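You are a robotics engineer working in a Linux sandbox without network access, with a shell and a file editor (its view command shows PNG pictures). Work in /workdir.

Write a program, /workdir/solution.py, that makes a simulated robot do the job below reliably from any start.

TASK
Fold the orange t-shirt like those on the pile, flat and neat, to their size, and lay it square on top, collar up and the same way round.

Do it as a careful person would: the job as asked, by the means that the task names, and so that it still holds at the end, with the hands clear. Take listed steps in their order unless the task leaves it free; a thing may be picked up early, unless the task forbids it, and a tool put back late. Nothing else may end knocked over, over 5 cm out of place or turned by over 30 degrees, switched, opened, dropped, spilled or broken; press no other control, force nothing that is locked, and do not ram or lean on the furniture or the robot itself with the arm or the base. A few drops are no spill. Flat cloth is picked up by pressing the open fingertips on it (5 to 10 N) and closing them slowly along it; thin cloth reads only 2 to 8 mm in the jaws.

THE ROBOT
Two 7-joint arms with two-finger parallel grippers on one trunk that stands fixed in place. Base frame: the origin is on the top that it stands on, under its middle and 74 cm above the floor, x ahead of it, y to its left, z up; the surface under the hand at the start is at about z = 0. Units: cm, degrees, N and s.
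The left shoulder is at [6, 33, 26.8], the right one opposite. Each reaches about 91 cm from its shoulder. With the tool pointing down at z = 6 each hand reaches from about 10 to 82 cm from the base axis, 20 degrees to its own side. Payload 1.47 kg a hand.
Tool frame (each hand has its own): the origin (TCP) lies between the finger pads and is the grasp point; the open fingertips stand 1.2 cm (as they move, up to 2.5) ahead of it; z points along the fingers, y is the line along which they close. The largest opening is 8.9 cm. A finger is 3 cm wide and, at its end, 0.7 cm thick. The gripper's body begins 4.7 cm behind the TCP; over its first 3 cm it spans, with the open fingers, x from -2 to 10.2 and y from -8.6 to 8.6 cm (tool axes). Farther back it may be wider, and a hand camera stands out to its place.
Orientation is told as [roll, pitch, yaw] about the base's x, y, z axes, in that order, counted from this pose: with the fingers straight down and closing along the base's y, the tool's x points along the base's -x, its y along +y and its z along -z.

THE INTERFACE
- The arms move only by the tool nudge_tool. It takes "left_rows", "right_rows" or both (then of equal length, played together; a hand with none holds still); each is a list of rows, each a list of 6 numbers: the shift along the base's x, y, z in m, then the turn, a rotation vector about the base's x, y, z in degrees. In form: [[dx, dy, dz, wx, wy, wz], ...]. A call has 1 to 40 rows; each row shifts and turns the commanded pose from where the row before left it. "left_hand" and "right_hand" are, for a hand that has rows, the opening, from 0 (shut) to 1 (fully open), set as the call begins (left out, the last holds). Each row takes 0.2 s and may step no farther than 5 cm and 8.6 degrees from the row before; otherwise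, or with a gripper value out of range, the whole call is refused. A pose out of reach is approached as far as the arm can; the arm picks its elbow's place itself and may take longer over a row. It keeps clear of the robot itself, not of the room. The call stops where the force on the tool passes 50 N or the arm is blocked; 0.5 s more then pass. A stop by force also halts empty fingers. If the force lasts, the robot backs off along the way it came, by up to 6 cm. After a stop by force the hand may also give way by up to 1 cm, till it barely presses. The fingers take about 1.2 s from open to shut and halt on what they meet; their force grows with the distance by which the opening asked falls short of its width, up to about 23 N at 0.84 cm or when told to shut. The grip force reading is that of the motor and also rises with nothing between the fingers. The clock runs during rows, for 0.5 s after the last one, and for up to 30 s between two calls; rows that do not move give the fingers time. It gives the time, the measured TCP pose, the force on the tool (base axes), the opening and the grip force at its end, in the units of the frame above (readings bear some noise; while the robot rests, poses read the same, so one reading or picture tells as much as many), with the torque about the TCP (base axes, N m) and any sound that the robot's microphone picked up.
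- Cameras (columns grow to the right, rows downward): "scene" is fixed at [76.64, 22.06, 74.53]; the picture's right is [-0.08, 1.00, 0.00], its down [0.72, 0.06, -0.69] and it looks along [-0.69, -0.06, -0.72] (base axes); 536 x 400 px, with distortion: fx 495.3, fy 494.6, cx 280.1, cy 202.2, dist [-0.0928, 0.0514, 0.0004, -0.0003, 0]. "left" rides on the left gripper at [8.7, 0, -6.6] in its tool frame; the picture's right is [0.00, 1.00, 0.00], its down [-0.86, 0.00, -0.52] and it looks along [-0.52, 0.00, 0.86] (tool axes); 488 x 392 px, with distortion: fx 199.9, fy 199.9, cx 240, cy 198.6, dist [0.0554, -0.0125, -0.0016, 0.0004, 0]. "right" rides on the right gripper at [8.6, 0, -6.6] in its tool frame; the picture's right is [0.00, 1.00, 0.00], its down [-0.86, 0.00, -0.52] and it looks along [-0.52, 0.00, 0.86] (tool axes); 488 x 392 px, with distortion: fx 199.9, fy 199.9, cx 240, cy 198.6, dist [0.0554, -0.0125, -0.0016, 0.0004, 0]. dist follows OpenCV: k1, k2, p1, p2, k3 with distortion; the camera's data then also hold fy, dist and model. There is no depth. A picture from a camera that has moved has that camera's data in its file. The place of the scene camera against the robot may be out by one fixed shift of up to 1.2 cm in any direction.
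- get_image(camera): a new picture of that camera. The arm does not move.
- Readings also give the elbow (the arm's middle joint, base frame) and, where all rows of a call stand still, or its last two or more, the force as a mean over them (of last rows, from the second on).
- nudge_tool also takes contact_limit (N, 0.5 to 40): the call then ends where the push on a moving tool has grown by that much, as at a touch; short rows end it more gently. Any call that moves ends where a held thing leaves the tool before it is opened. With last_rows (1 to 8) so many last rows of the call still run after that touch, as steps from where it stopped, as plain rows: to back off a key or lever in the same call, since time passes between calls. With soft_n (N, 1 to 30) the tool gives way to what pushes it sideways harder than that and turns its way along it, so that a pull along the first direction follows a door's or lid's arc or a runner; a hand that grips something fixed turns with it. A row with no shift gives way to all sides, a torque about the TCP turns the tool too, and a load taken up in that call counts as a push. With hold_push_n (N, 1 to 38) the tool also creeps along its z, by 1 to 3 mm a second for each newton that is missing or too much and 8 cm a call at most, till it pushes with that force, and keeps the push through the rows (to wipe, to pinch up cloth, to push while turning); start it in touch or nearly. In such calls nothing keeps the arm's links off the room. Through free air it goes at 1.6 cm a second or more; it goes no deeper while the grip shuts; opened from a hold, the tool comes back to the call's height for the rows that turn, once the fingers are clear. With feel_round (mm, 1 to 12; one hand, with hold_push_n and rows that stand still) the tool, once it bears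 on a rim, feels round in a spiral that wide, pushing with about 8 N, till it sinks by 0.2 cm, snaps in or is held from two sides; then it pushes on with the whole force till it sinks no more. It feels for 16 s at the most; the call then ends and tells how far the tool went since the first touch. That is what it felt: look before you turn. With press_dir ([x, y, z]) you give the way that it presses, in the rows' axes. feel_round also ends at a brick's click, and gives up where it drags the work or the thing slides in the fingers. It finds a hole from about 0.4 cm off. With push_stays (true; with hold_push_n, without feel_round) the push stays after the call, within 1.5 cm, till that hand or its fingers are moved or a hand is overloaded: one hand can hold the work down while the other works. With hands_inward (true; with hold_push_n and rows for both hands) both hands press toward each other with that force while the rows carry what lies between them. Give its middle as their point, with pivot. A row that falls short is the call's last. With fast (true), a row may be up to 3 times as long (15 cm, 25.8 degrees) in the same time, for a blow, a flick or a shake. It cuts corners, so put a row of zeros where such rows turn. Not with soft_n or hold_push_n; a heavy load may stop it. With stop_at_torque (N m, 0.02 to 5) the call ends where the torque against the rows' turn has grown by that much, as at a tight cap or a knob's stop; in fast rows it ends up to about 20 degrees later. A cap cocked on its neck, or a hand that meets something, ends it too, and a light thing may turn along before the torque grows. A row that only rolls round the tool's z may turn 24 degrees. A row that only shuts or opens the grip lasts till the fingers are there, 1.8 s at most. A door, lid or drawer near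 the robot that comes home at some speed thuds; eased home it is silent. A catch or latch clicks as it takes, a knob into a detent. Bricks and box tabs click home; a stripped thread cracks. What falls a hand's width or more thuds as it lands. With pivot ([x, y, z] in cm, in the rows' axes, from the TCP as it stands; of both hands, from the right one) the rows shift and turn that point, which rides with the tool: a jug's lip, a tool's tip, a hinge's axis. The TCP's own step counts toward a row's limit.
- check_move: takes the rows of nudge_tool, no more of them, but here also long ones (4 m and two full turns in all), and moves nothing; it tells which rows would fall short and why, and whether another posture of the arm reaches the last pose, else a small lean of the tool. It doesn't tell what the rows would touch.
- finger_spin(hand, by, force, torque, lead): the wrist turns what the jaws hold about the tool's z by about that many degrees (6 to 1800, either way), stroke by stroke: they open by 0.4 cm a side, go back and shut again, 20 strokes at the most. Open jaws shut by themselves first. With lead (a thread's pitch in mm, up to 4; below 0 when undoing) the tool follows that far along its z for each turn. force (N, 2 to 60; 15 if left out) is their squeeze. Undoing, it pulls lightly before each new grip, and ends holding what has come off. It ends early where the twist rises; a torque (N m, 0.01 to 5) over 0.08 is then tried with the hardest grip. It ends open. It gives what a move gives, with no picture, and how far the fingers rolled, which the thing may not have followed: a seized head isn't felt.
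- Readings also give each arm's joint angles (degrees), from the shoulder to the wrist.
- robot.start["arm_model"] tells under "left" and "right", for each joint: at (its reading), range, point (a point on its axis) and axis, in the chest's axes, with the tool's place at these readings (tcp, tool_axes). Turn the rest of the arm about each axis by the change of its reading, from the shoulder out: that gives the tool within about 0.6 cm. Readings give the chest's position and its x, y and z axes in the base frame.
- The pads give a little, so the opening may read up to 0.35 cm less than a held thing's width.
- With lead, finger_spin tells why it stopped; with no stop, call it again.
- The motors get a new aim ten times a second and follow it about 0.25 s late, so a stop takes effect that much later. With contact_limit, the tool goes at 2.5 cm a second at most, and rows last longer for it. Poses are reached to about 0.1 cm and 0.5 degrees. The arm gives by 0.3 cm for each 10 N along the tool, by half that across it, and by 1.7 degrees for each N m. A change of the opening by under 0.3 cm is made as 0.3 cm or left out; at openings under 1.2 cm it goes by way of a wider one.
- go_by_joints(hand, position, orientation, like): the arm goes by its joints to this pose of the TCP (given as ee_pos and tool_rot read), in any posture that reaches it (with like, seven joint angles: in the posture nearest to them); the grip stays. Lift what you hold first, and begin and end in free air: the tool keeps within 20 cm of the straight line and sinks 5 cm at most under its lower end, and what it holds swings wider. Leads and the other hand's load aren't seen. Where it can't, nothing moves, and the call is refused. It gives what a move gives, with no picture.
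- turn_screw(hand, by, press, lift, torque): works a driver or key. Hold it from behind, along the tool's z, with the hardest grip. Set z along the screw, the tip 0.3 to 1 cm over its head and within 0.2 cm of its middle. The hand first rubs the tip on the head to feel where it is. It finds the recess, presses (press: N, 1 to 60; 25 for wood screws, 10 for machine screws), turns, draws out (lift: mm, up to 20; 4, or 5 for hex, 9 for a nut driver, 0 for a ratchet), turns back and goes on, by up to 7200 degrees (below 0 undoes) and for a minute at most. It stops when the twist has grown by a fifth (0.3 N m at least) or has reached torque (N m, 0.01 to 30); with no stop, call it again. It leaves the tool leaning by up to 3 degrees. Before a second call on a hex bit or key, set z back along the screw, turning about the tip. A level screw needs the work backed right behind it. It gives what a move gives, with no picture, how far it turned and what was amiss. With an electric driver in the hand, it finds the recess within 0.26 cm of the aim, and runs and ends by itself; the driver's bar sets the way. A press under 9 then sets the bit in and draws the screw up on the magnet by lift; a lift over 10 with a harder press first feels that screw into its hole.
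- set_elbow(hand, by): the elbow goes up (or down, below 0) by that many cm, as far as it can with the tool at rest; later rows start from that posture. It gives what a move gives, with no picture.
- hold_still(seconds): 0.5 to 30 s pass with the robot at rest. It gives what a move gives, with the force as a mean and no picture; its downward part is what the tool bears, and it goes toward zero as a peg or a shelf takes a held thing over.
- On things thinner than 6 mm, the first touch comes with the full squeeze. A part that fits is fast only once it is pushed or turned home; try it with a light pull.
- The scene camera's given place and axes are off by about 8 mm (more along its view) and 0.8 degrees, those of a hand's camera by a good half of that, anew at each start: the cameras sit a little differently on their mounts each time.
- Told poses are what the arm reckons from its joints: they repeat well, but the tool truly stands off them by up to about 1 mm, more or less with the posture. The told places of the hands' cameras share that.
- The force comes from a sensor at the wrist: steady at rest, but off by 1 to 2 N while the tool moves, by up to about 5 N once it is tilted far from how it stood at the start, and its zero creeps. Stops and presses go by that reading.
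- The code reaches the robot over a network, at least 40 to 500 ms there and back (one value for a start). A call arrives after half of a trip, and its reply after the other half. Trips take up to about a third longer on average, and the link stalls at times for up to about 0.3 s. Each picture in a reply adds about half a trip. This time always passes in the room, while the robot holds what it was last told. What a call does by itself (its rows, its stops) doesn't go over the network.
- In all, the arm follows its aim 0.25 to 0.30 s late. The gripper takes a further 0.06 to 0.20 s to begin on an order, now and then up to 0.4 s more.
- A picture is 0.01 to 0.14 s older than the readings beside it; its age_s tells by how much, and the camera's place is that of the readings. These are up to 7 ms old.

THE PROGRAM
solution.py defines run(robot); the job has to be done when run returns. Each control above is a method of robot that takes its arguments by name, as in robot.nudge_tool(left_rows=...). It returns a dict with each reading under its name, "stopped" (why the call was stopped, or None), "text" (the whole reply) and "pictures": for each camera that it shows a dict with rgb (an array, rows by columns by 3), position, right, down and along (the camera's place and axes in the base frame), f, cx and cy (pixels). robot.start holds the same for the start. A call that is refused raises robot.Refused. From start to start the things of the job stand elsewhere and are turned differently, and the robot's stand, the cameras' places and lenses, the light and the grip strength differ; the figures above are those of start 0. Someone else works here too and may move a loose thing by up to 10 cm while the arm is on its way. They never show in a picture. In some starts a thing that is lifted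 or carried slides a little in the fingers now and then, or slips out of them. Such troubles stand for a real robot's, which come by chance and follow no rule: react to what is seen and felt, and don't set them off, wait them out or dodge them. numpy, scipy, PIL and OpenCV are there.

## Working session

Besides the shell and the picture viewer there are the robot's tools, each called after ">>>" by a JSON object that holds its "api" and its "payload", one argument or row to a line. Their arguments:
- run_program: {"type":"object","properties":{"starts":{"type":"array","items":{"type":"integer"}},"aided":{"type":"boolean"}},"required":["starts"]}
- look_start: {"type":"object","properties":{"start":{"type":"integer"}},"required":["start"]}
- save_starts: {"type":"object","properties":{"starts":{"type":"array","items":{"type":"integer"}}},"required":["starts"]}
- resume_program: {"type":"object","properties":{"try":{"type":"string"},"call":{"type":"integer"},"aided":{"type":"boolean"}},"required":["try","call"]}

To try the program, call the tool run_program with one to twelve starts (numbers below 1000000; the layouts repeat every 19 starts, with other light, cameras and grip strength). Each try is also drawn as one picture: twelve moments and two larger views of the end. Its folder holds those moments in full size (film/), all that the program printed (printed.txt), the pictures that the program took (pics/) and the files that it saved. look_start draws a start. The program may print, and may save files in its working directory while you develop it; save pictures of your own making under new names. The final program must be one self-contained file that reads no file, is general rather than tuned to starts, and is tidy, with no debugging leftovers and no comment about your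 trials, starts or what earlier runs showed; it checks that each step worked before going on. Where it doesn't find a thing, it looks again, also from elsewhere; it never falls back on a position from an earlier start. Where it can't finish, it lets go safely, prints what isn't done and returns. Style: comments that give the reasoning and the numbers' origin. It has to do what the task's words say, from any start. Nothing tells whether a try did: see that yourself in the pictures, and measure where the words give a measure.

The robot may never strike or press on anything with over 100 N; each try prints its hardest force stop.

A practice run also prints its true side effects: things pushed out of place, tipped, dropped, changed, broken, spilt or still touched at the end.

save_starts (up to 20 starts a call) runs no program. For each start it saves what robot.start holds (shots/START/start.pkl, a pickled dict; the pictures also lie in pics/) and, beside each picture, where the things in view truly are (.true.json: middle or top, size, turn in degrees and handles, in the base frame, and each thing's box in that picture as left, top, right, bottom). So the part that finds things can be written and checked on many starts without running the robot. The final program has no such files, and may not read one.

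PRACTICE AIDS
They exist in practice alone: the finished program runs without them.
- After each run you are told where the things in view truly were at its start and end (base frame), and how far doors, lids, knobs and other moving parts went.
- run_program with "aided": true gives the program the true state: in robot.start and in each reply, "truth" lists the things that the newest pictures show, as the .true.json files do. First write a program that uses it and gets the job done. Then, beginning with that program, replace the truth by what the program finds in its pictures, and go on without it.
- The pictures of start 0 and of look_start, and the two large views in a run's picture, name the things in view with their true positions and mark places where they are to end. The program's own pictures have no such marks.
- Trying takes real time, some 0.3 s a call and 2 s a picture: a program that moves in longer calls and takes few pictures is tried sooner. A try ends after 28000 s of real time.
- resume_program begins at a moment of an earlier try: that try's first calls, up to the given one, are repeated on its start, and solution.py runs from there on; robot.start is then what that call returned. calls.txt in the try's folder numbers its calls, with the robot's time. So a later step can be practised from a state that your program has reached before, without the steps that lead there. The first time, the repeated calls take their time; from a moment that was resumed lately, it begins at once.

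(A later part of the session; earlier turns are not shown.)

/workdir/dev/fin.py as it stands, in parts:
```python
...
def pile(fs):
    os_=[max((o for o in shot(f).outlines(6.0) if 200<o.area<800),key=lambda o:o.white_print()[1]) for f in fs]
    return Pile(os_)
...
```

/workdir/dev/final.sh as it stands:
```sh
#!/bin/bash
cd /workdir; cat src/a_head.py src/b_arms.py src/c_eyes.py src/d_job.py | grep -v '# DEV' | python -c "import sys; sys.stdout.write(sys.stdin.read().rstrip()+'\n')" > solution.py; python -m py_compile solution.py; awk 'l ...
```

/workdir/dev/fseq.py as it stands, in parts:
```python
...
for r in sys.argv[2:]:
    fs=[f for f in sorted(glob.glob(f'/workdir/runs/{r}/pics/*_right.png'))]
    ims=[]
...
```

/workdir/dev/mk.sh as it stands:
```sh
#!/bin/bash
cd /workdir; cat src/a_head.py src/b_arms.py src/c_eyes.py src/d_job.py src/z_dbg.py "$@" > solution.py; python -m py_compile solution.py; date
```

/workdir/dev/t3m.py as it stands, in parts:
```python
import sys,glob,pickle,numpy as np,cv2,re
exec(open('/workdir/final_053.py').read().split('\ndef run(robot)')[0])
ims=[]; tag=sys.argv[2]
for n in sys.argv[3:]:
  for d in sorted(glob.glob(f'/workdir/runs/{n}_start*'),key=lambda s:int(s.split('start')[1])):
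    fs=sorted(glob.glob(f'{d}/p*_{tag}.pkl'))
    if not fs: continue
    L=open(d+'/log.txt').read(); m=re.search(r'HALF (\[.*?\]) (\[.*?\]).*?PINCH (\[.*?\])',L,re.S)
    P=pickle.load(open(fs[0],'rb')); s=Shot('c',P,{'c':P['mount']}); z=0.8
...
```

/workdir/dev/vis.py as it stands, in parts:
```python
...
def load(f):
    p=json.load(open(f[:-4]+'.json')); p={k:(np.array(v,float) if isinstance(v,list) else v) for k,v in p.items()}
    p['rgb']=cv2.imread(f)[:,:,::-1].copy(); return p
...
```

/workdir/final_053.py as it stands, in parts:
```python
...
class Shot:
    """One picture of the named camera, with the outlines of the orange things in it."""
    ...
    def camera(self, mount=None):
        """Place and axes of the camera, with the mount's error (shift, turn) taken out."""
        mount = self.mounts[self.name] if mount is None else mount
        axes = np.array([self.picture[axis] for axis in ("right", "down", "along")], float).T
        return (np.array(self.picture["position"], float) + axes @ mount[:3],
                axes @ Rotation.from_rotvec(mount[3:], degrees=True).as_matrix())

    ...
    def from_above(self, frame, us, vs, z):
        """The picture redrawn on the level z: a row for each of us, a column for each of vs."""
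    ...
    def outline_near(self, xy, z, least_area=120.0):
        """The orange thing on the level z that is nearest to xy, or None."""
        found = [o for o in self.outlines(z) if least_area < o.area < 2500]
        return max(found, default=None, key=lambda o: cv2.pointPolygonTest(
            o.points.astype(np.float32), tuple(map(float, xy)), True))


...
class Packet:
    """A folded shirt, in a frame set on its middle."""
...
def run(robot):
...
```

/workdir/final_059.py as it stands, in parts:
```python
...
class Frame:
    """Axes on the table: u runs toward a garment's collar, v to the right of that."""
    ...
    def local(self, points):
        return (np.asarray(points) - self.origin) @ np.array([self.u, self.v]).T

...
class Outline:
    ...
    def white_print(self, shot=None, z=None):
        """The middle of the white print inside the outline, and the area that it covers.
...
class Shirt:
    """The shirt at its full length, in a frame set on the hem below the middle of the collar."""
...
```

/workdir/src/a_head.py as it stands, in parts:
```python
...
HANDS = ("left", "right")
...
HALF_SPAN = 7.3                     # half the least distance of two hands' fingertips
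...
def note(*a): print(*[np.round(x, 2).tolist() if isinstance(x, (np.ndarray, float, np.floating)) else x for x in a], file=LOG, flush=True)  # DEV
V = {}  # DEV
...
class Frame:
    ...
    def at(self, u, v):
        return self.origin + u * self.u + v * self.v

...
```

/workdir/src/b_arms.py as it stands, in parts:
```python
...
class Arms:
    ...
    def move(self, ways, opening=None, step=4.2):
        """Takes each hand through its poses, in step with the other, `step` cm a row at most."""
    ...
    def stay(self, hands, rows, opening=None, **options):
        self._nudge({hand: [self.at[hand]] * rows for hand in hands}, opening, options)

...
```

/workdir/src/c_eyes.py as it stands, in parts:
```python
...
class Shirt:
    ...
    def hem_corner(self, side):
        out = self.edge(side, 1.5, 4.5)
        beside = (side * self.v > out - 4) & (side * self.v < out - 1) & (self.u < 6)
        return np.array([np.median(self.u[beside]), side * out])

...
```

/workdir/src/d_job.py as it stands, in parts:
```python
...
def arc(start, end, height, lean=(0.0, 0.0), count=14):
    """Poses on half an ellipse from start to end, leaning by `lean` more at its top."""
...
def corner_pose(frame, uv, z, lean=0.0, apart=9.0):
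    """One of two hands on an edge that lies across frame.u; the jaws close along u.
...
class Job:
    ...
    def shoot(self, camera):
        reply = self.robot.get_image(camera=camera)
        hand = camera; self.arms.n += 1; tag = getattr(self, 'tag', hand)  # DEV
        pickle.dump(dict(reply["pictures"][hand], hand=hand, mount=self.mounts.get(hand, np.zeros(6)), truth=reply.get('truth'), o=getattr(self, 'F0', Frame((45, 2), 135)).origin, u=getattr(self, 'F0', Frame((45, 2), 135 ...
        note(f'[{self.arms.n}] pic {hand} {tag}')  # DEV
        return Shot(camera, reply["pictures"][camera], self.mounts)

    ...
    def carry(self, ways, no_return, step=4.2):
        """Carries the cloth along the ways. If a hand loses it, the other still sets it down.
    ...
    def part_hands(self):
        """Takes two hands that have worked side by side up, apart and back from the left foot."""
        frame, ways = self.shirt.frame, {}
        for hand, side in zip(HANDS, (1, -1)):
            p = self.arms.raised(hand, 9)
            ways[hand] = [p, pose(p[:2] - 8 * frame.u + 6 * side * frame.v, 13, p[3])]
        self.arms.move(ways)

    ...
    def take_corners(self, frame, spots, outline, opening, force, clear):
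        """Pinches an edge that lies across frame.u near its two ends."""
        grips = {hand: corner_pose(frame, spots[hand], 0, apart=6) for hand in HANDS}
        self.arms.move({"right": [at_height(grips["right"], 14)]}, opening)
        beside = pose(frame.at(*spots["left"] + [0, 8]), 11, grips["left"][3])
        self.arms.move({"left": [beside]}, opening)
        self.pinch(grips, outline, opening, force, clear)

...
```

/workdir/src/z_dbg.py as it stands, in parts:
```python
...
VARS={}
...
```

View /workdir/tmp/a.png

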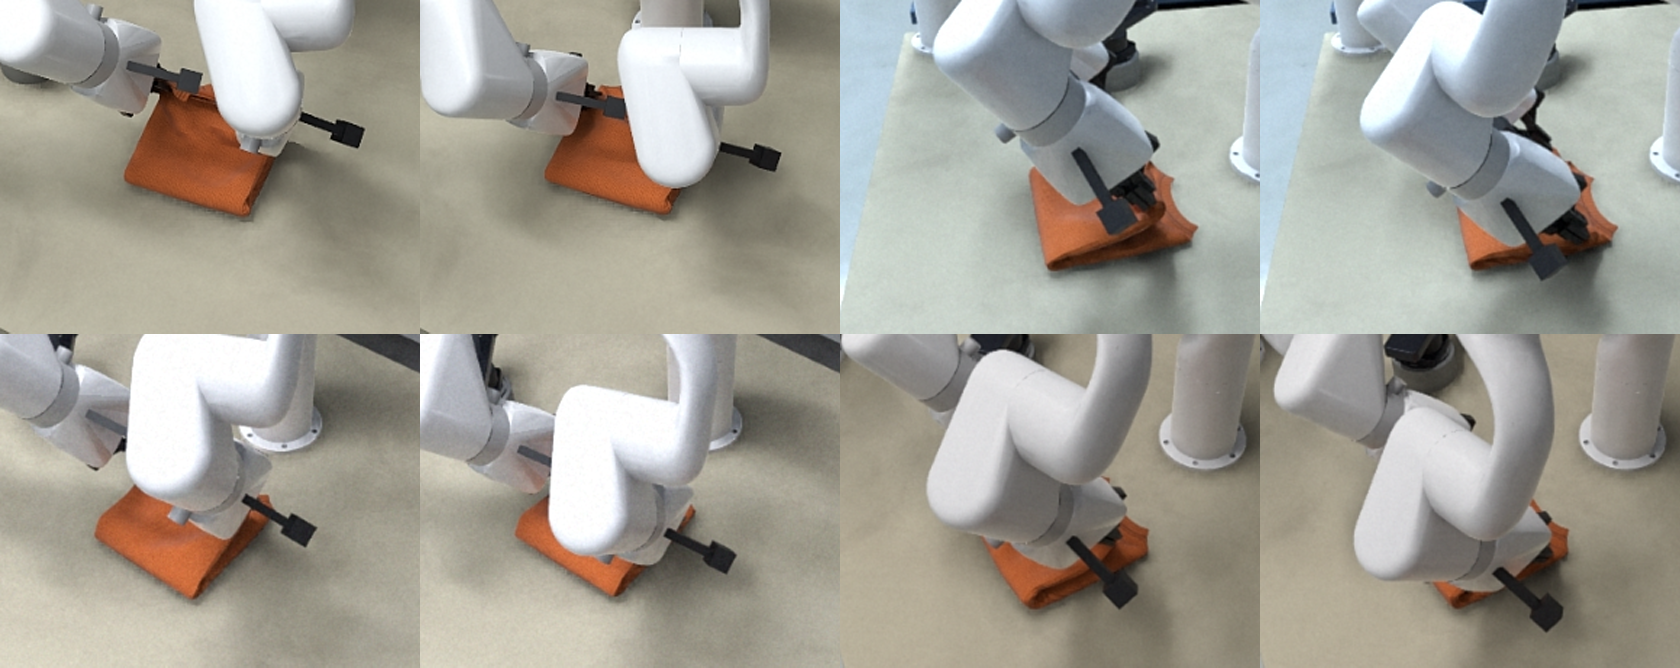

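```bash
cd /workdir && cat > tmp/half.py <<'E'
def fold_in_half(self):
    shirt, frame, opening = self.shirt, self.shirt.frame, 2.8
    spots = {}; arms=self.arms
    for hand, side in zip(HANDS, (1, -1)):
        u, v = shirt.hem_corner(side)
        spots[hand] = np.array([u + opening / 2 - 0.4, side * max(side * v - 1.8, HALF_SPAN)])
    note('HALF', spots['left'], spots['right'])
    self.take_corners(frame, spots, shirt.outline, opening, 6, 1.2)
    line = shirt.length - self.pile.length - V.get('draw',1.9) - 1.3
    ways = {}
    for hand, (u, v) in spots.items():
        v += np.sign(v) * 0.4
        start = corner_pose(frame, (u, v), 1.5)
        d=V.get('drag',0)
        end = corner_pose(frame, (2 * line - u, v), V.get('z',3.3), lean=V.get('lean',40))
        pre = corner_pose(frame, (2 * line - u - d, v), V.get('z',3.3)+V.get('dz',0), lean=V.get('lean0',V.get('lean',40)))
        ways[hand] = [start] + arc(start, pre, V.get('h',0.75) * (line - u), count=20) + ([pre+(end-pre)*t for t in (1/3,2/3,1)] if d else [])
    self.carry(ways, 0.5)
    op=V.get('open',5.0); U=frame.u
    def path(st,**k): arms.move({h:[arms.at[h]+np.r_[a*U,b,t,0,0] for a,b,t in st] for h in HANDS},**k)
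    if 'comp' in V:
        a,b=V['comp']; arms.stay(HANDS,1,1.5)
        path([(a*t,b*t,0) for t in (0.1,0.4,0.7,1)],opening=op)
    else:
        arms.stay(HANDS,1,op)
    if V.get('pic',1): self.tag='down'; self.shoot('left'); self.shoot('right')
    o=V.get('on',1.0)
    path([(o,0,0),(o+.5,2,0),(o+.5,4.6,0),(o+.5,4.6,30),(o+.5,4.6,-30),(o+.5,4.6,0)],step=1.4)
    self.part_hands()
Job.fold_in_half=fold_in_half
_steps = Job.steps
Job.steps = lambda self: _steps(self)[:6]
Job.flaws = lambda self: []
def finish(j): pass
E
cat > tmp/r.py <<'E'
vs=[dict(comp=(1.5,1.0)),dict(open=2.5,on=2.0),dict(drag=4,dz=0.5),dict(lean=15),dict(on=3.5),dict(drag=4,dz=0.5,open=2.5,on=2.0)]
VARS.update({k:vs[k%6] for k in range(19)})
E
dev/mk.sh tmp/half.py tmp/r.py; sed -n 585,610p src/d_job.py
```

```text
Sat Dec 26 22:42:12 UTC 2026
            flaws.append(f"its print is {np.abs(shift).max():.1f} cm off that of the pile")
        return flaws


def run(robot):
    job = Job(robot)
    setup(job)  # DEV
    steps = job.steps()
    for index, (_, done, work) in enumerate(steps):
        if not job.bring_about(done, work):
            job.let_go()
            undone = ", ".join(name for name, _, _ in steps[index:])
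            print(f"Not done: the shirt is not {undone}.")
            return
    flaws = job.flaws()
    finish(job)  # DEV
    print("Not done: the shirt is on the pile, but " + " and ".join(flaws) + "." if flaws
          else "The shirt lies folded on the pile.")
```

>>> {"api": "run_program", "payload": {
  "starts": [247,248,249,250,251,252,253,254,255,256,257,258],
  "aided": true
}}

```text
start 247: the program ran to its end; ended at 205 s after 105 calls; force stops 0; side effects: none; picture: runs/063_start247/film.png
truly, at the start (base frame, cm): orange t-shirt middle [30.0, 16.0, 0.2], its own corners (two of the hem, then the upper outer ends) [[55.3, 13.5, 0.2], [35.2, -8.9, 0.3], [7.1, 5.6, 0.3], [37.8, 39.8, 0.3]], the middle of its top edge [16.6, 28.0, 0.2], 100% lying open; folded orange t-shirt middle [65.9, 45.1, 5.1], turned 34.0 degrees; folded orange t-shirt middle [65.8, 45.6, 3.0], turned 35.0 degrees; folded orange t-shirt middle [65.8, 44.8, 1.0], turned 33.0 degrees; hard hat middle [46.6, 87.7, 7.0], turned 125.0 degrees
truly, at the end (base frame, cm): orange t-shirt middle [42.0, 24.6, 1.2], its own corners (two of the hem, then the upper outer ends) [[52.0, 22.4, 0.6], [46.1, 15.7, 0.7], [45.3, 26.7, 1.3], [40.2, 19.4, 1.6]], the middle of its top edge [49.5, 17.3, 0.2], 28% lying open; folded orange t-shirt middle [65.9, 45.1, 5.1], turned 34.0 degrees; folded orange t-shirt middle [65.8, 44.8, 1.0], turned 33.0 degrees
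The shirt lies folded on the pile.

start 248: the program ran to its end; ended at 191 s after 103 calls; force stops 0; side effects: none; picture: runs/063_start248/film.png
truly, at the start (base frame, cm): orange t-shirt middle [30.2, 14.2, 0.2], its own corners (two of the hem, then the upper outer ends) [[55.7, 13.7, 0.2], [37.4, -10.2, 0.3], [8.2, 2.1, 0.3], [36.2, 38.6, 0.3]], the middle of its top edge [15.9, 25.2, 0.2], 100% lying open; folded orange t-shirt middle [66.7, 46.0, 5.1], turned 20.0 degrees; folded orange t-shirt middle [67.0, 46.4, 3.0], turned 21.0 degrees
truly, at the end (base frame, cm): orange t-shirt middle [41.3, 23.4, 1.2], its own corners (two of the hem, then the upper outer ends) [[50.2, 20.8, 0.7], [44.9, 14.7, 0.6], [45.9, 25.2, 1.0], [40.6, 19.5, 2.1]], the middle of its top edge [49.3, 16.8, 0.2], 28% lying open
The shirt lies folded on the pile.

start 249: the program ran to its end; ended at 182 s after 103 calls; force stops 0; side effects: none; picture: runs/063_start249/film.png
truly, at the start (base frame, cm): orange t-shirt middle [30.4, 15.2, 0.2], its own corners (two of the hem, then the upper outer ends) [[55.8, 13.8, 0.2], [36.6, -9.4, 0.3], [7.9, 3.9, 0.3], [37.2, 39.4, 0.3]], the middle of its top edge [16.5, 26.7, 0.2], 100% lying open; folded orange t-shirt middle [63.5, 45.1, 5.1], turned 43.0 degrees; folded orange t-shirt middle [63.2, 45.7, 3.0], turned 44.0 degrees; folded orange t-shirt middle [63.2, 44.8, 1.0], turned 42.0 degrees; hard hat middle [46.6, 87.7, 7.0], turned 125.0 degrees
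truly, at the end (base frame, cm): orange t-shirt middle [41.9, 24.4, 1.2], its own corners (two of the hem, then the upper outer ends) [[50.1, 22.9, 0.4], [45.2, 16.8, 0.5], [46.7, 26.6, 1.0], [41.4, 19.3, 1.4]], the middle of its top edge [51.7, 19.1, 0.2], 30% lying open
The shirt lies folded on the pile.

start 250: the program ran to its end; ended at 210 s after 104 calls; force stops 0; side effects: none; picture: runs/063_start250/film.png
truly, at the start (base frame, cm): orange t-shirt middle [33.3, 15.7, 0.2], its own corners (two of the hem, then the upper outer ends) [[58.6, 13.3, 0.2], [38.5, -9.1, 0.3], [10.4, 5.4, 0.3], [41.1, 39.6, 0.3]], the middle of its top edge [19.9, 27.8, 0.2], 100% lying open; folded orange t-shirt middle [68.1, 40.9, 5.1], turned 26.0 degrees; folded orange t-shirt middle [68.3, 41.4, 3.0], turned 27.0 degrees
truly, at the end (base frame, cm): orange t-shirt middle [43.9, 22.5, 1.3], its own corners (two of the hem, then the upper outer ends) [[52.0, 21.6, 0.5], [45.6, 13.2, 0.4], [48.2, 23.2, 0.8], [44.7, 18.9, 1.3]], the middle of its top edge [52.2, 14.7, 0.2], 30% lying open; folded orange t-shirt middle [68.1, 40.6, 1.0], turned 25.0 degrees
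The shirt lies folded on the pile.

start 251: the program ran to its end; ended at 229 s after 105 calls; force stops 0; side effects: none; picture: runs/063_start251/film.png
truly, at the start (base frame, cm): orange t-shirt middle [30.1, 12.8, 0.2], its own corners (two of the hem, then the upper outer ends) [[54.5, 5.7, 0.2], [30.6, -12.6, 0.3], [5.7, 6.9, 0.3], [42.3, 34.8, 0.3]], the middle of its top edge [19.2, 27.1, 0.2], 100% lying open; folded orange t-shirt middle [59.7, 40.6, 5.1], turned 19.0 degrees; folded orange t-shirt middle [60.1, 41.0, 3.0], turned 20.0 degrees; folded orange t-shirt middle [59.8, 40.2, 1.0], turned 17.0 degrees
truly, at the end (base frame, cm): orange t-shirt middle [40.5, 16.7, 1.3], its own corners (two of the hem, then the upper outer ends) [[48.6, 12.5, 0.6], [41.3, 7.2, 0.7], [45.2, 17.2, 0.9], [38.7, 11.9, 2.1]], the middle of its top edge [46.6, 8.0, 0.2], 29% lying open
The shirt lies folded on the pile.

start 252: the program ran to its end; ended at 192 s after 105 calls; force stops 0; side effects: none; picture: runs/063_start252/film.png
truly, at the start (base frame, cm): orange t-shirt middle [33.1, 20.1, 0.2], its own corners (two of the hem, then the upper outer ends) [[58.2, 16.2, 0.2], [36.9, -5.1, 0.3], [9.7, 11.0, 0.3], [42.3, 43.5, 0.3]], the middle of its top edge [20.4, 32.8, 0.2], 100% lying open; folded orange t-shirt middle [61.8, 43.8, 5.1], turned 17.0 degrees; folded orange t-shirt middle [62.2, 44.2, 3.0], turned 18.0 degrees; folded orange t-shirt middle [61.9, 43.3, 1.0], turned 16.0 degrees
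truly, at the end (base frame, cm): orange t-shirt middle [40.6, 22.5, 1.2], its own corners (two of the hem, then the upper outer ends) [[48.8, 19.9, 0.5], [43.5, 14.2, 0.5], [45.6, 23.5, 1.1], [39.4, 18.4, 1.4]], the middle of its top edge [48.6, 14.8, 0.2], 29% lying open; folded orange t-shirt middle [61.9, 43.3, 1.0], turned 16.0 degrees
The shirt lies folded on the pile.

start 253: the program ran to its end; ended at 190 s after 104 calls; force stops 0; side effects: none; picture: runs/063_start253/film.png
truly, at the start (base frame, cm): orange t-shirt middle [28.9, 14.2, 0.2], its own corners (two of the hem, then the upper outer ends) [[54.3, 12.2, 0.2], [34.5, -10.6, 0.3], [6.2, 3.4, 0.3], [36.3, 38.2, 0.3]], the middle of its top edge [15.3, 26.0, 0.2], 100% lying open; folded orange t-shirt middle [63.3, 38.9, 5.1], turned 14.0 degrees; folded orange t-shirt middle [63.7, 39.1, 3.0], turned 15.0 degrees; folded orange t-shirt middle [63.2, 38.2, 1.0], turned 13.0 degrees
truly, at the end (base frame, cm): orange t-shirt middle [38.9, 20.3, 1.2], its own corners (two of the hem, then the upper outer ends) [[48.0, 17.6, 0.6], [42.5, 11.6, 0.6], [42.8, 22.4, 1.3], [37.8, 15.5, 1.3]], the middle of its top edge [47.2, 13.6, 0.2], 28% lying open; folded orange t-shirt middle [63.3, 38.9, 5.1], turned 14.0 degrees; folded orange t-shirt middle [63.7, 39.1, 3.0], turned 15.0 degrees; folded orange t-shirt middle [63.2, 38.2, 1.0], turned 13.0 degrees
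The shirt lies folded on the pile.

start 254: the program ran to its end; ended at 185 s after 103 calls; force stops 0; side effects: none; picture: runs/063_start254/film.png
truly, at the start (base frame, cm): orange t-shirt middle [31.2, 16.9, 0.2], its own corners (two of the hem, then the upper outer ends) [[56.6, 17.8, 0.2], [39.6, -7.1, 0.3], [9.9, 3.6, 0.3], [35.9, 41.6, 0.3]], the middle of its top edge [16.3, 27.1, 0.2], 100% lying open; folded orange t-shirt middle [63.0, 44.6, 5.1], turned 65.0 degrees; folded orange t-shirt middle [62.4, 44.7, 3.0], turned 66.0 degrees; folded orange t-shirt middle [62.7, 44.0, 1.0], turned 64.0 degrees
truly, at the end (base frame, cm): orange t-shirt middle [40.0, 24.0, 1.3], its own corners (two of the hem, then the upper outer ends) [[49.7, 23.0, 0.7], [43.8, 13.9, 0.4], [43.3, 26.4, 0.9], [39.2, 19.9, 1.1]], the middle of its top edge [48.8, 18.6, 0.2], 29% lying open
The shirt lies folded on the pile.

start 255: the program ran to its end; ended at 189 s after 104 calls; force stops 0; side effects: none; picture: runs/063_start255/film.png
truly, at the start (base frame, cm): orange t-shirt middle [34.3, 15.1, 0.2], its own corners (two of the hem, then the upper outer ends) [[59.2, 10.4, 0.2], [37.2, -10.1, 0.3], [10.5, 6.8, 0.3], [44.2, 38.2, 0.3]], the middle of its top edge [22.0, 28.3, 0.2], 100% lying open; folded orange t-shirt middle [65.7, 46.2, 5.1], turned 35.0 degrees
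truly, at the end (base frame, cm): orange t-shirt middle [46.9, 22.3, 1.2], its own corners (two of the hem, then the upper outer ends) [[55.2, 19.5, 0.6], [49.4, 13.8, 0.5], [51.2, 23.5, 0.9], [45.2, 17.9, 1.9]], the middle of its top edge [54.5, 14.3, 0.2], 29% lying open; folded orange t-shirt middle [65.5, 45.9, 1.0], turned 34.0 degrees
The shirt lies folded on the pile.

start 256: the program ran to its end; ended at 217 s after 104 calls; force stops 0; side effects: none; picture: runs/063_start256/film.png
truly, at the start (base frame, cm): orange t-shirt middle [32.3, 13.1, 0.2], its own corners (two of the hem, then the upper outer ends) [[57.6, 10.2, 0.2], [37.1, -11.9, 0.3], [9.2, 3.1, 0.3], [40.6, 36.8, 0.3]], the middle of its top edge [19.1, 25.3, 0.2], 100% lying open; folded orange t-shirt middle [64.7, 41.3, 5.1], turned 57.0 degrees; folded orange t-shirt middle [64.1, 41.5, 3.0], turned 58.0 degrees; folded orange t-shirt middle [64.3, 40.7, 1.0], turned 56.0 degrees; hard hat middle [46.6, 87.7, 7.0], turned 125.0 degrees
truly, at the end (base frame, cm): orange t-shirt middle [43.2, 21.0, 1.2], its own corners (two of the hem, then the upper outer ends) [[52.0, 18.9, 0.8], [46.3, 12.0, 0.5], [46.4, 22.9, 1.5], [42.8, 16.3, 1.8]], the middle of its top edge [51.9, 14.7, 0.2], 30% lying open; folded orange t-shirt middle [64.3, 40.7, 1.0], turned 56.0 degrees
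The shirt lies folded on the pile.

start 257: the program ran to its end; ended at 185 s after 104 calls; force stops 0; side effects: none; picture: runs/063_start257/film.png
truly, at the start (base frame, cm): orange t-shirt middle [33.6, 15.4, 0.2], its own corners (two of the hem, then the upper outer ends) [[58.9, 13.8, 0.2], [39.6, -9.3, 0.3], [11.0, 4.3, 0.3], [40.7, 39.6, 0.3]], the middle of its top edge [19.8, 27.0, 0.2], 100% lying open; folded orange t-shirt middle [63.7, 42.6, 5.1], turned 26.0 degrees; folded orange t-shirt middle [63.8, 43.0, 3.0], turned 27.0 degrees; folded orange t-shirt middle [63.6, 42.2, 1.0], turned 25.0 degrees
truly, at the end (base frame, cm): orange t-shirt middle [42.8, 21.4, 1.3], its own corners (two of the hem, then the upper outer ends) [[51.2, 21.2, 0.5], [45.6, 13.4, 0.5], [47.1, 23.6, 0.9], [42.5, 17.9, 1.9]], the middle of its top edge [52.3, 15.1, 0.2], 30% lying open; folded orange t-shirt middle [63.7, 42.6, 5.1], turned 26.0 degrees; folded orange t-shirt middle [63.6, 42.2, 1.0], turned 25.0 degrees
The shirt lies folded on the pile.

start 258: the program ran to its end; ended at 191 s after 105 calls; force stops 0; side effects: none; picture: runs/063_start258/film.png
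truly, at the start (base frame, cm): orange t-shirt middle [30.8, 15.2, 0.2], its own corners (two of the hem, then the upper outer ends) [[56.1, 12.8, 0.2], [36.1, -9.6, 0.3], [7.9, 4.8, 0.3], [38.6, 39.1, 0.3]], the middle of its top edge [17.4, 27.2, 0.2], 100% lying open; folded orange t-shirt middle [64.3, 40.9, 5.1], turned 18.0 degrees; folded orange t-shirt middle [64.6, 41.2, 3.0], turned 19.0 degrees; folded orange t-shirt middle [64.3, 40.4, 1.0], turned 16.0 degrees
truly, at the end (base frame, cm): orange t-shirt middle [41.5, 21.1, 1.2], its own corners (two of the hem, then the upper outer ends) [[50.9, 19.3, 0.7], [44.9, 11.8, 0.5], [44.5, 22.3, 1.4], [41.8, 18.6, 0.9]], the middle of its top edge [49.4, 14.5, 0.2], 29% lying open; folded orange t-shirt middle [64.3, 40.4, 1.0], turned 16.0 degrees
The shirt lies folded on the pile.
```

```bash
cd /workdir && dev/final.sh && cat > dev/t34.py <<'E'
# t34.py out.png NNN... : halved (top) and turned (below) packet of each try, sorted by variant
import sys,glob,pickle,numpy as np,cv2,re
exec(open('/workdir/final_053.py').read().split('\ndef run(robot)')[0])
cols=[]
for n in sys.argv[2:]:
  for d in sorted(glob.glob(f'/workdir/runs/{n}_start*')):
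    L=open(d+'/log.txt').read(); var=re.search(r'VAR \d+ (.*)',L)[1].replace("'",'').replace(' ','').strip('{}')
    ims=[]
    for tag in ('top3','top4'):
        fs=sorted(glob.glob(f'{d}/p*_{tag}.pkl'))
        if not fs: ims.append(np.zeros((267,267,3),np.uint8)); continue
        P=pickle.load(open(fs[0 if tag=='top3' else -1],'rb')); s=Shot('c',P,{'c':P['mount']}); z=0.8
        o=s.outline_near(s.camera()[0][:2],z); K=Packet(o,135); F=K.frame; g=np.arange(-12,12,0.09)
        im=s.from_above(F,-g,g,z); im=np.ascontiguousarray(np.clip(im*200/np.median(im[100:170,100:170,0]),0,255).astype(np.uint8))
        cv2.putText(im,'%s %.1fx%.1f'%(d.split('/')[-1].replace('start',''),K.width,K.length),(4,12),0,0.42,(0,0,255),1)
        if tag=='top3': cv2.putText(im,var,(2,262),0,0.42,(0,0,0),1)
        ims.append(im)
    cols.append((var,np.vstack(ims)))
cols=[c for _,c in sorted(cols,key=lambda c:c[0])]
while len(cols)%6: cols.append(cols[0]*0)
cv2.imwrite(sys.argv[1],cv2.cvtColor(np.vstack([np.hstack(cols[i:i+6]) for i in range(0,len(cols),6)]),cv2.COLOR_RGB2BGR))
E
python dev/t34.py tmp/a.png 063
```

```text
1062 solution.py
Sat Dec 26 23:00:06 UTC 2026
```

View /workdir/tmp/a.png

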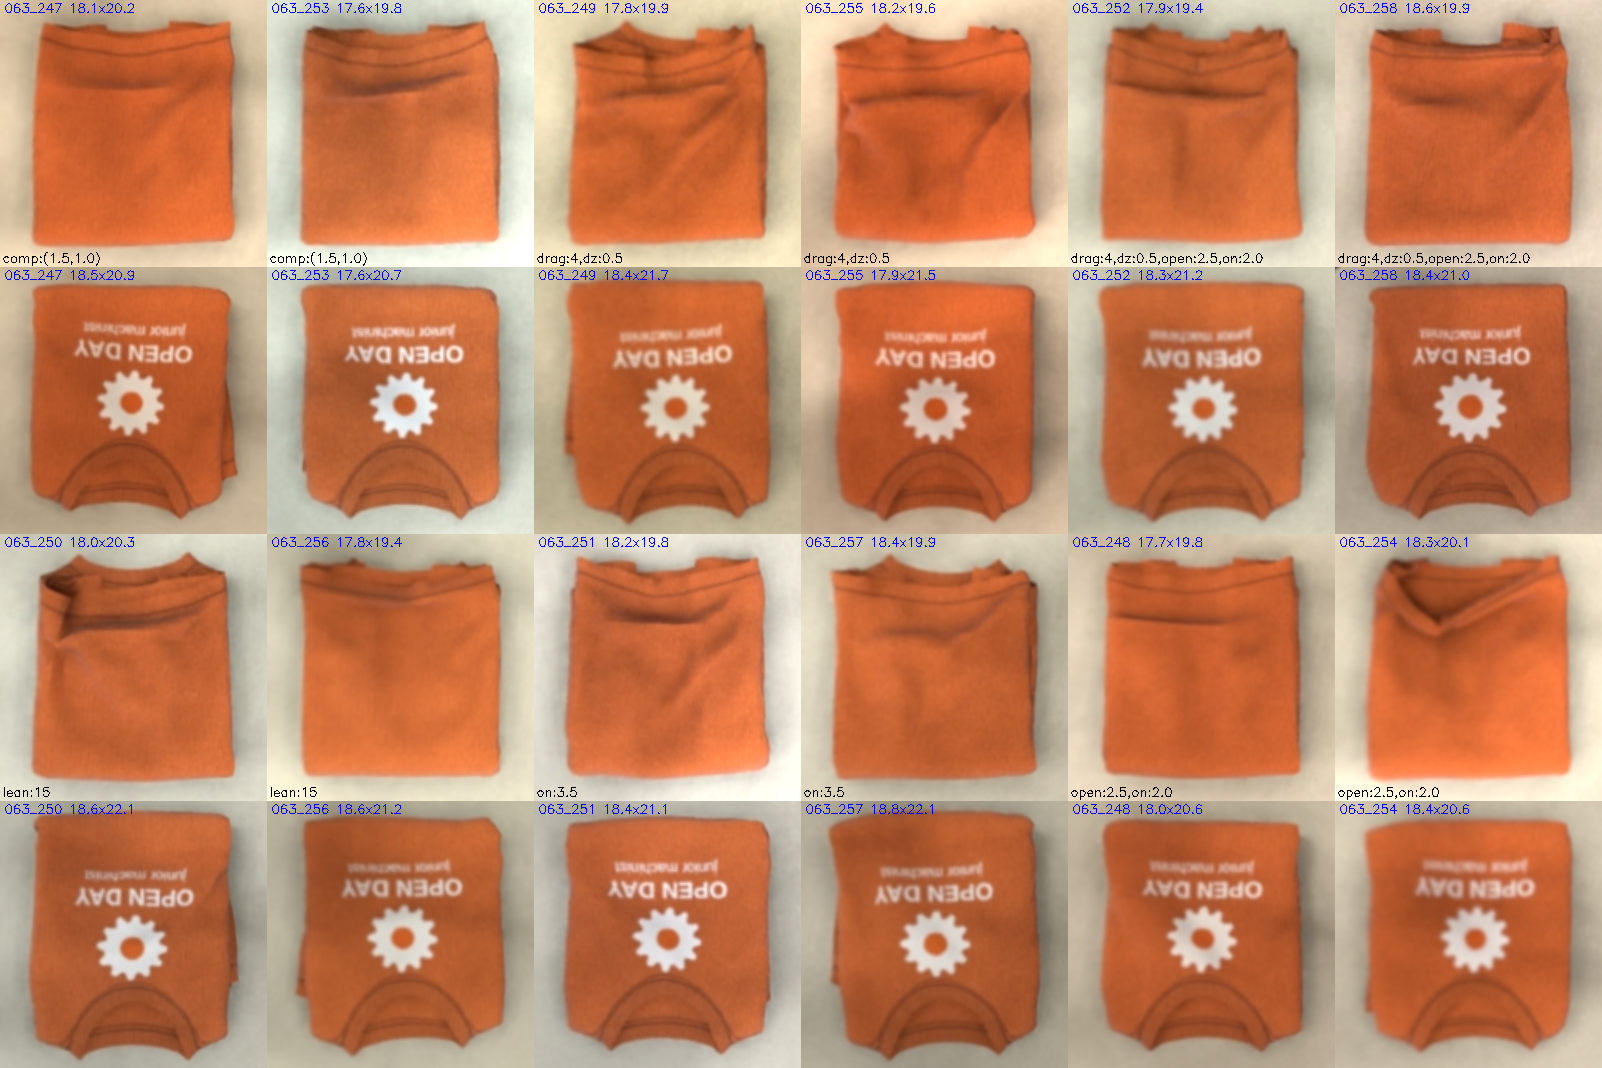

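```bash
cd /workdir && cat > dev/stick.py <<'E'
# stick.py NNN... : after the turn, how far the outline stands out from the collar's middle line, on each side
import sys,glob,json,numpy as np,cv2,re,os
exec(open('/workdir/final_059.py').read())
LAY=np.array([[65.9,45.1,124],[66.7,46,110],[63.5,45,133],[68.2,40.9,116],[59.7,40.7,109],[61.9,43.8,107],[63.3,38.9,104],[63,44.6,155],[65.7,46.2,125],[64.7,41.3,147],[63.7,42.6,116],[64.2,40.9,108],[65,47.5,145],[59.8,35,167],[64.7,44.4,146],[62.2,41.4,167],[63.7,44.5,152],[60.5,44.2,143],[64.7,46.8,128]])
def shot(f):
    P=json.load(open(f[:-4]+'.json')); P['rgb']=cv2.cvtColor(cv2.imread(f),cv2.COLOR_BGR2RGB)
    return Shot('left',P,{'left':np.zeros(6)})
R=[]; ims=[]
for n in sys.argv[1:]:
  for d in sorted(glob.glob(f'/workdir/runs/{n}_start*')):
    st=int(d.split('start')[1]); A=B=None
    for f in sorted(glob.glob(d+'/pics/*_right.png')):
        P=json.load(open(f[:-4]+'.json'))
        if int(f.split('/')[-1][:3])<85 or not 28<P['position'][2]<36 or P['along'][2]>-0.9: continue
        s=shot(f); o=s.outline_near(s.camera()[0][:2],0.8)
        if o is None or o.area>450: continue
        if o.white_print()[1]>10: B=B or o
        elif B is None: A=o
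    if A is None or B is None: print(d,'-'); continue
    a=Packet(A,135); b=Packet(B,a.frame.angle); F=Frame(B.white_print()[0],a.frame.angle)
    F=Frame(F.origin,Packet(B,a.frame.angle).frame.angle)
    u,v=F.local(B.points).T
    # steps in the side edges near the collar end (collar is at -u)
    def out(sd):
        m=sd*v>6; prof=[np.max(sd*v[m&(abs(u-x)<0.3)],initial=0) for x in np.arange(-8,2,0.25)]
        return max(prof), max(prof)-np.median([p for p in prof[:6] if p>0] or [max(prof)])
    lat=a.frame.local(b.frame.origin)
    R.append((st%19,n,st,lat[1],lat[0],*out(-1),*out(1),b.width,b.frame.angle-a.frame.angle))
R.sort(key=lambda r:r[3])
for r in R: print('L%-2d %s %7d side %5.1f fwd %5.1f | -v %.1f step %.1f | +v %.1f step %.1f | w %.1f turn %.0f'%r)
X=np.array([r[3:] for r in R]); print(np.round(np.corrcoef(X.T)[0],2))
E
python dev/stick.py 051 053 054 056 059 061 062 063
```

```text
/workdir/runs/054_start354916 -
L5  063     252 side   6.0 fwd -12.9 | -v 9.3 step 0.1 | +v 8.8 step 0.2 | w 18.4 turn -3
L5  061  398796 side   6.8 fwd -12.9 | -v 9.3 step 0.4 | +v 8.7 step 0.1 | w 17.9 turn -1
L13 056      13 side   6.8 fwd -12.8 | -v 8.8 step 0.1 | +v 8.8 step 0.3 | w 17.7 turn -1
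L13 062  477901 side   6.8 fwd -12.7 | -v 9.2 step 0.2 | +v 9.0 step 0.8 | w 18.2 turn -0
L5  062  527521 side   7.1 fwd -12.1 | -v 9.4 step 0.3 | +v 9.2 step 0.7 | w 18.6 turn -3
L5  053  591912 side   7.4 fwd -12.6 | -v 9.0 step 0.2 | +v 8.6 step 0.4 | w 17.8 turn -1
L5  056     214 side   7.4 fwd -12.7 | -v 9.7 step 0.1 | +v 8.7 step 0.1 | w 18.4 turn -0
L5  059       5 side   7.9 fwd -12.2 | -v 9.9 step 0.2 | +v 9.2 step 0.0 | w 19.1 turn 3
L13 051  678389 side   7.9 fwd -12.2 | -v 9.5 step 0.0 | +v 9.0 step 0.0 | w 18.7 turn 1
L13 054  150588 side   8.2 fwd -13.4 | -v 9.4 step 0.0 | +v 8.8 step 0.1 | w 18.8 turn 0
L10 056      10 side   9.4 fwd -13.2 | -v 8.9 step 0.1 | +v 9.0 step 0.2 | w 17.9 turn -3
L10 063     257 side   9.7 fwd -12.7 | -v 9.3 step 1.0 | +v 9.2 step 0.3 | w 18.6 turn 0
L4  051  652882 side   9.7 fwd -12.4 | -v 8.9 step 0.1 | +v 9.1 step 0.2 | w 18.4 turn -1
L10 061  402354 side   9.8 fwd -12.5 | -v 9.6 step 0.2 | +v 9.4 step 0.8 | w 19.3 turn -3
L10 053  569288 side   9.9 fwd -12.4 | -v 9.7 step 0.1 | +v 8.7 step 0.1 | w 18.4 turn -1
L17 061    9384 side  10.0 fwd -12.9 | -v 9.4 step 0.0 | +v 8.5 step 0.1 | w 17.9 turn -0
L4  062  654896 side  10.1 fwd -12.1 | -v 9.3 step 0.5 | +v 8.9 step 0.2 | w 18.3 turn 0
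L17 051  384159 side  10.1 fwd -13.2 | -v 9.2 step 0.3 | +v 8.3 step 0.2 | w 17.6 turn -3
L11 054  945375 side  10.1 fwd -12.1 | -v 9.2 step 0.4 | +v 9.1 step 0.2 | w 18.7 turn -6
L16 056      16 side  10.1 fwd -12.4 | -v 9.4 step 0.2 | +v 9.0 step 0.2 | w 18.8 turn -1
L10 051  718590 side  10.2 fwd -13.1 | -v 9.8 step 0.1 | +v 8.9 step 0.1 | w 19.2 turn 1
L17 054  436105 side  10.2 fwd -12.4 | -v 9.4 step 1.1 | +v 8.4 step 0.0 | w 17.9 turn 2
L4  059       4 side  10.3 fwd -12.4 | -v 9.3 step 0.5 | +v 9.2 step 1.2 | w 18.4 turn 1
L4  053  388687 side  10.3 fwd -13.3 | -v 9.3 step 0.1 | +v 8.6 step 0.0 | w 18.3 turn 1
L4  063     251 side  10.4 fwd -12.4 | -v 9.2 step 0.1 | +v 8.9 step 0.1 | w 18.2 turn -1
L16 054  238143 side  10.5 fwd -11.9 | -v 9.2 step 0.4 | +v 8.4 step 0.4 | w 18.1 turn 1
L7  056       7 side  10.6 fwd -11.8 | -v 9.2 step 0.2 | +v 9.0 step 0.8 | w 18.2 turn -1
L7  062  933705 side  10.7 fwd -12.5 | -v 9.1 step 0.0 | +v 8.8 step 0.1 | w 17.9 turn 0
L11 053  397320 side  10.7 fwd -12.6 | -v 9.2 step 0.1 | +v 8.6 step 0.2 | w 17.9 turn 1
L16 053  224425 side  10.7 fwd -11.9 | -v 9.1 step 0.0 | +v 9.3 step 0.1 | w 18.3 turn 3
L7  054  631035 side  10.7 fwd -12.5 | -v 9.6 step 1.0 | +v 8.8 step 0.3 | w 18.4 turn 1
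L11 059      11 side  10.9 fwd -13.2 | -v 9.2 step 0.3 | +v 8.7 step 0.2 | w 17.9 turn 0
L3  056       3 side  10.9 fwd -12.1 | -v 9.9 step 0.0 | +v 10.0 step 1.8 | w 20.0 turn 5
L16 061  664332 side  11.0 fwd -12.4 | -v 9.0 step 0.2 | +v 8.3 step 0.0 | w 17.3 turn 2
L6  062  863822 side  11.0 fwd -11.9 | -v 9.2 step 0.0 | +v 8.5 step 0.0 | w 17.7 turn 2
L6  051  591761 side  11.1 fwd -12.0 | -v 9.2 step 0.2 | +v 9.0 step 0.0 | w 18.3 turn 4
L11 063     258 side  11.1 fwd -13.0 | -v 9.4 step 0.2 | +v 8.6 step 0.1 | w 18.0 turn -0
L7  063     254 side  11.1 fwd -12.5 | -v 10.4 step 0.0 | +v 8.5 step 0.2 | w 18.9 turn 1
L6  056       6 side  11.3 fwd -13.5 | -v 8.9 step 0.1 | +v 8.8 step 0.3 | w 18.6 turn -1
L7  061  956277 side  11.3 fwd -12.9 | -v 9.4 step 0.0 | +v 9.1 step 0.1 | w 18.5 turn 1
L6  063     253 side  11.4 fwd -13.2 | -v 9.1 step 0.1 | +v 8.1 step 0.0 | w 17.3 turn 0
L7  051   60332 side  11.5 fwd -12.1 | -v 9.4 step 0.2 | +v 8.9 step 0.1 | w 18.4 turn 2
L17 059      17 side  11.5 fwd -12.1 | -v 9.4 step 0.4 | +v 8.4 step 0.1 | w 17.8 turn 2
L6  054  598544 side  11.5 fwd -12.5 | -v 9.9 step 0.0 | +v 8.6 step 0.3 | w 18.7 turn 1
L11 062  835764 side  11.5 fwd -12.6 | -v 9.4 step 0.2 | +v 8.7 step 0.2 | w 18.4 turn 0
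L3  059       3 side  11.5 fwd -12.2 | -v 9.6 step 0.1 | +v 9.0 step 0.1 | w 19.2 turn 2
L3  061  213905 side  11.6 fwd -12.7 | -v 9.3 step 0.3 | +v 8.3 step 0.0 | w 17.6 turn -0
L3  051  861121 side  11.7 fwd -12.7 | -v 9.4 step 0.1 | +v 9.1 step 0.2 | w 18.9 turn -4
L3  063     250 side  12.0 fwd -12.3 | -v 9.3 step 0.4 | +v 9.1 step 1.0 | w 18.4 turn -1
L3  054  541446 side  12.1 fwd -11.8 | -v 9.1 step 0.0 | +v 8.2 step 0.0 | w 17.3 turn -1
L9  053  806882 side  12.2 fwd -12.3 | -v 9.4 step 0.2 | +v 9.4 step 0.9 | w 18.8 turn -0
L3  062  600327 side  12.3 fwd -12.2 | -v 9.5 step 0.0 | +v 8.8 step 0.3 | w 18.7 turn -2
L9  063     256 side  12.4 fwd -11.8 | -v 9.7 step 1.1 | +v 8.8 step 0.1 | w 18.5 turn 4
L9  062   93470 side  12.5 fwd -13.1 | -v 9.4 step 0.2 | +v 9.4 step 0.1 | w 18.8 turn -4
L2  061   97244 side  12.8 fwd -11.9 | -v 9.0 step 0.6 | +v 9.0 step 0.7 | w 18.1 turn -3
L9  059       9 side  12.8 fwd -12.3 | -v 9.1 step 0.1 | +v 8.6 step 0.0 | w 17.7 turn 0
L8  056     236 side  13.0 fwd -12.5 | -v 8.8 step 0.1 | +v 9.6 step 0.2 | w 18.9 turn 1
L8  063     255 side  13.0 fwd -12.5 | -v 8.9 step 0.2 | +v 8.6 step 0.2 | w 17.6 turn -2
L15 059  354916 side  13.4 fwd -12.3 | -v 7.8 step 0.1 | +v 8.7 step 0.1 | w 16.4 turn 1
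L15 062  835236 side  13.4 fwd -13.2 | -v 9.0 step 0.1 | +v 9.0 step 0.2 | w 18.3 turn -1
L15 056  354916 side  13.5 fwd -12.4 | -v 8.7 step 0.0 | +v 8.7 step 0.1 | w 17.5 turn -1
L1  063     248 side  13.6 fwd -12.3 | -v 9.3 step 0.3 | +v 8.6 step 0.0 | w 17.9 turn -2
L18 053  967061 side  13.7 fwd -12.9 | -v 8.7 step 0.2 | +v 9.1 step 0.6 | w 18.3 turn 0
L9  054  435280 side  13.8 fwd -12.5 | -v 9.8 step 0.0 | +v 8.5 step 0.0 | w 18.3 turn 3
L14 051  502621 side  13.8 fwd -10.8 | -v 9.8 step 0.0 | +v 8.9 step 0.0 | w 18.7 turn 2
L12 061  816575 side  13.9 fwd -12.5 | -v 9.0 step 0.1 | +v 9.5 step 1.4 | w 18.5 turn 2
L14 059      14 side  13.9 fwd -12.8 | -v 9.3 step 0.0 | +v 8.5 step 0.0 | w 17.8 turn 0
L2  061   53430 side  13.9 fwd -12.4 | -v 9.4 step 0.3 | +v 9.0 step 0.2 | w 18.6 turn -2
L1  059       1 side  13.9 fwd -13.0 | -v 9.5 step 0.0 | +v 8.8 step 0.0 | w 18.3 turn 0
L12 051  636208 side  13.9 fwd -12.9 | -v 9.0 step 0.2 | +v 8.6 step 1.0 | w 17.6 turn -1
L8  051  606317 side  14.0 fwd -12.1 | -v 9.2 step 0.2 | +v 9.1 step 0.0 | w 18.3 turn 1
L14 062  131684 side  14.0 fwd -13.0 | -v 9.0 step 0.7 | +v 8.7 step 0.1 | w 18.6 turn -1
L8  056       8 side  14.1 fwd -12.8 | -v 9.4 step 0.2 | +v 8.8 step 0.1 | w 18.3 turn -0
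L8  056     198 side  14.1 fwd -12.9 | -v 9.4 step 0.1 | +v 9.0 step 0.1 | w 18.4 turn -1
L2  063     249 side  14.1 fwd -13.3 | -v 9.7 step 0.9 | +v 8.3 step 0.1 | w 18.0 turn 1
L1  062  492044 side  14.1 fwd -12.4 | -v 9.8 step 0.1 | +v 8.4 step 0.3 | w 18.2 turn -1
L0  051  108604 side  14.1 fwd -12.3 | -v 9.9 step 0.9 | +v 8.5 step 0.1 | w 18.5 turn 0
L14 054  441422 side  14.1 fwd -12.3 | -v 9.4 step 0.1 | +v 8.6 step 0.2 | w 18.1 turn -1
L1  056       1 side  14.3 fwd -13.1 | -v 9.2 step 0.0 | +v 8.7 step 0.1 | w 18.3 turn -1
L18 061   15978 side  14.4 fwd -12.0 | -v 9.6 step 0.0 | +v 9.7 step 1.1 | w 19.8 turn 2
L15 053  150020 side  14.4 fwd -12.6 | -v 9.8 step 0.1 | +v 9.1 step 0.0 | w 18.9 turn -3
L2  053  378178 side  14.4 fwd -13.1 | -v 8.8 step 0.1 | +v 8.4 step 0.0 | w 17.4 turn 1
L0  053  376067 side  14.4 fwd -12.7 | -v 9.6 step 0.2 | +v 8.9 step 0.0 | w 18.5 turn -0
L8  054  668941 side  14.5 fwd -13.1 | -v 9.4 step 0.3 | +v 8.9 step 0.7 | w 19.2 turn -1
L1  054  555713 side  14.6 fwd -12.3 | -v 9.4 step 0.1 | +v 8.7 step 0.3 | w 18.2 turn 1
L1  051  358132 side  14.6 fwd -12.3 | -v 9.4 step 0.1 | +v 8.7 step 0.2 | w 18.2 turn -0
L18 053  320453 side  14.7 fwd -12.9 | -v 9.5 step 0.4 | +v 8.3 step 0.0 | w 17.9 turn 3
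L8  061  298137 side  14.7 fwd -12.5 | -v 9.5 step 0.3 | +v 8.5 step 0.2 | w 18.0 turn -1
L2  059       2 side  14.9 fwd -11.7 | -v 9.9 step 0.3 | +v 8.9 step 1.0 | w 18.8 turn 1
L0  061  940139 side  14.9 fwd -11.8 | -v 9.7 step 0.4 | +v 8.9 step 0.4 | w 19.1 turn 2
L0  063     247 side  14.9 fwd -12.6 | -v 9.4 step 0.0 | +v 9.3 step 0.1 | w 18.7 turn 2
L0  059       0 side  15.0 fwd -13.4 | -v 9.7 step 0.4 | +v 7.4 step 0.5 | w 17.1 turn 1
L12 062  893259 side  15.1 fwd -12.7 | -v 9.3 step 0.2 | +v 10.5 step 0.1 | w 19.9 turn -1
L12 053  583692 side  15.2 fwd -12.5 | -v 10.5 step 0.1 | +v 9.4 step 0.0 | w 20.2 turn 6
L12 059      12 side  15.8 fwd -12.8 | -v 10.1 step 0.2 | +v 11.4 step 0.1 | w 21.6 turn 1
[ 1.    0.03  0.13 -0.01  0.08 -0.02  0.12  0.19]
```

```bash
cd /workdir && cat > dev/edge.py <<'E'
import sys,glob,json,numpy as np,cv2,re,os
exec(open('/workdir/final_059.py').read())
def shot(f):
    P=json.load(open(f[:-4]+'.json')); P['rgb']=cv2.cvtColor(cv2.imread(f),cv2.COLOR_BGR2RGB)
    return Shot('left',P,{'left':np.zeros(6)})
ims=[]
for r in sys.argv[2:]:
    fs=[f for f in sorted(glob.glob(f'/workdir/runs/{r}/pics/*_right.png')) if int(f.split('/')[-1][:3])>27]
    s=shot(fs[0]); S=Shirt(s.outline_near(s.camera()[0][:2],0.3)); F=S.frame
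    us=np.arange(45,-18,-0.15); vs=np.arange(-25,38,0.15)
    a=s.from_above(F,us,vs,0)
    B=None
    for f in fs:
        t=shot(f); P=t.picture
        if int(f.split('/')[-1][:3])<85 or not 28<P['position'][2]<36 or P['along'][2]>-0.9: continue
        o=t.outline_near(t.camera()[0][:2],0.8)
        if o is not None and o.area<450 and o.white_print()[1]>10: B=t; break
    b=B.from_above(F,us,vs,0)
    im=np.ascontiguousarray(np.clip(np.where((b.sum(2)>0)[...,None]&(vs>0)[None,:,None],b,a),0,255).astype(np.uint8))
    for u in (0,-10): cv2.line(im,(0,int((45-u)/0.15)),(500,int((45-u)/0.15)),(0,255,255),1)
    cv2.putText(im,r+' L%d'%(int(r.split('start')[1])%19),(4,14),0,0.5,(0,0,255),1); ims.append(im)
while len(ims)%4: ims.append(ims[0]*0)
cv2.imwrite(sys.argv[1],cv2.cvtColor(np.vstack([np.hstack(ims[i:i+4]) for i in range(0,len(ims),4)]),cv2.COLOR_RGB2BGR))
E
python dev/edge.py tmp/a.png 062_start893259 061_start816575 061_start15978 061_start298137 061_start940139 062_start600327 062_start131684 061_start664332 062_start492044 062_start93470 061_start402354 061_start398796
```

```text
(no output)
```

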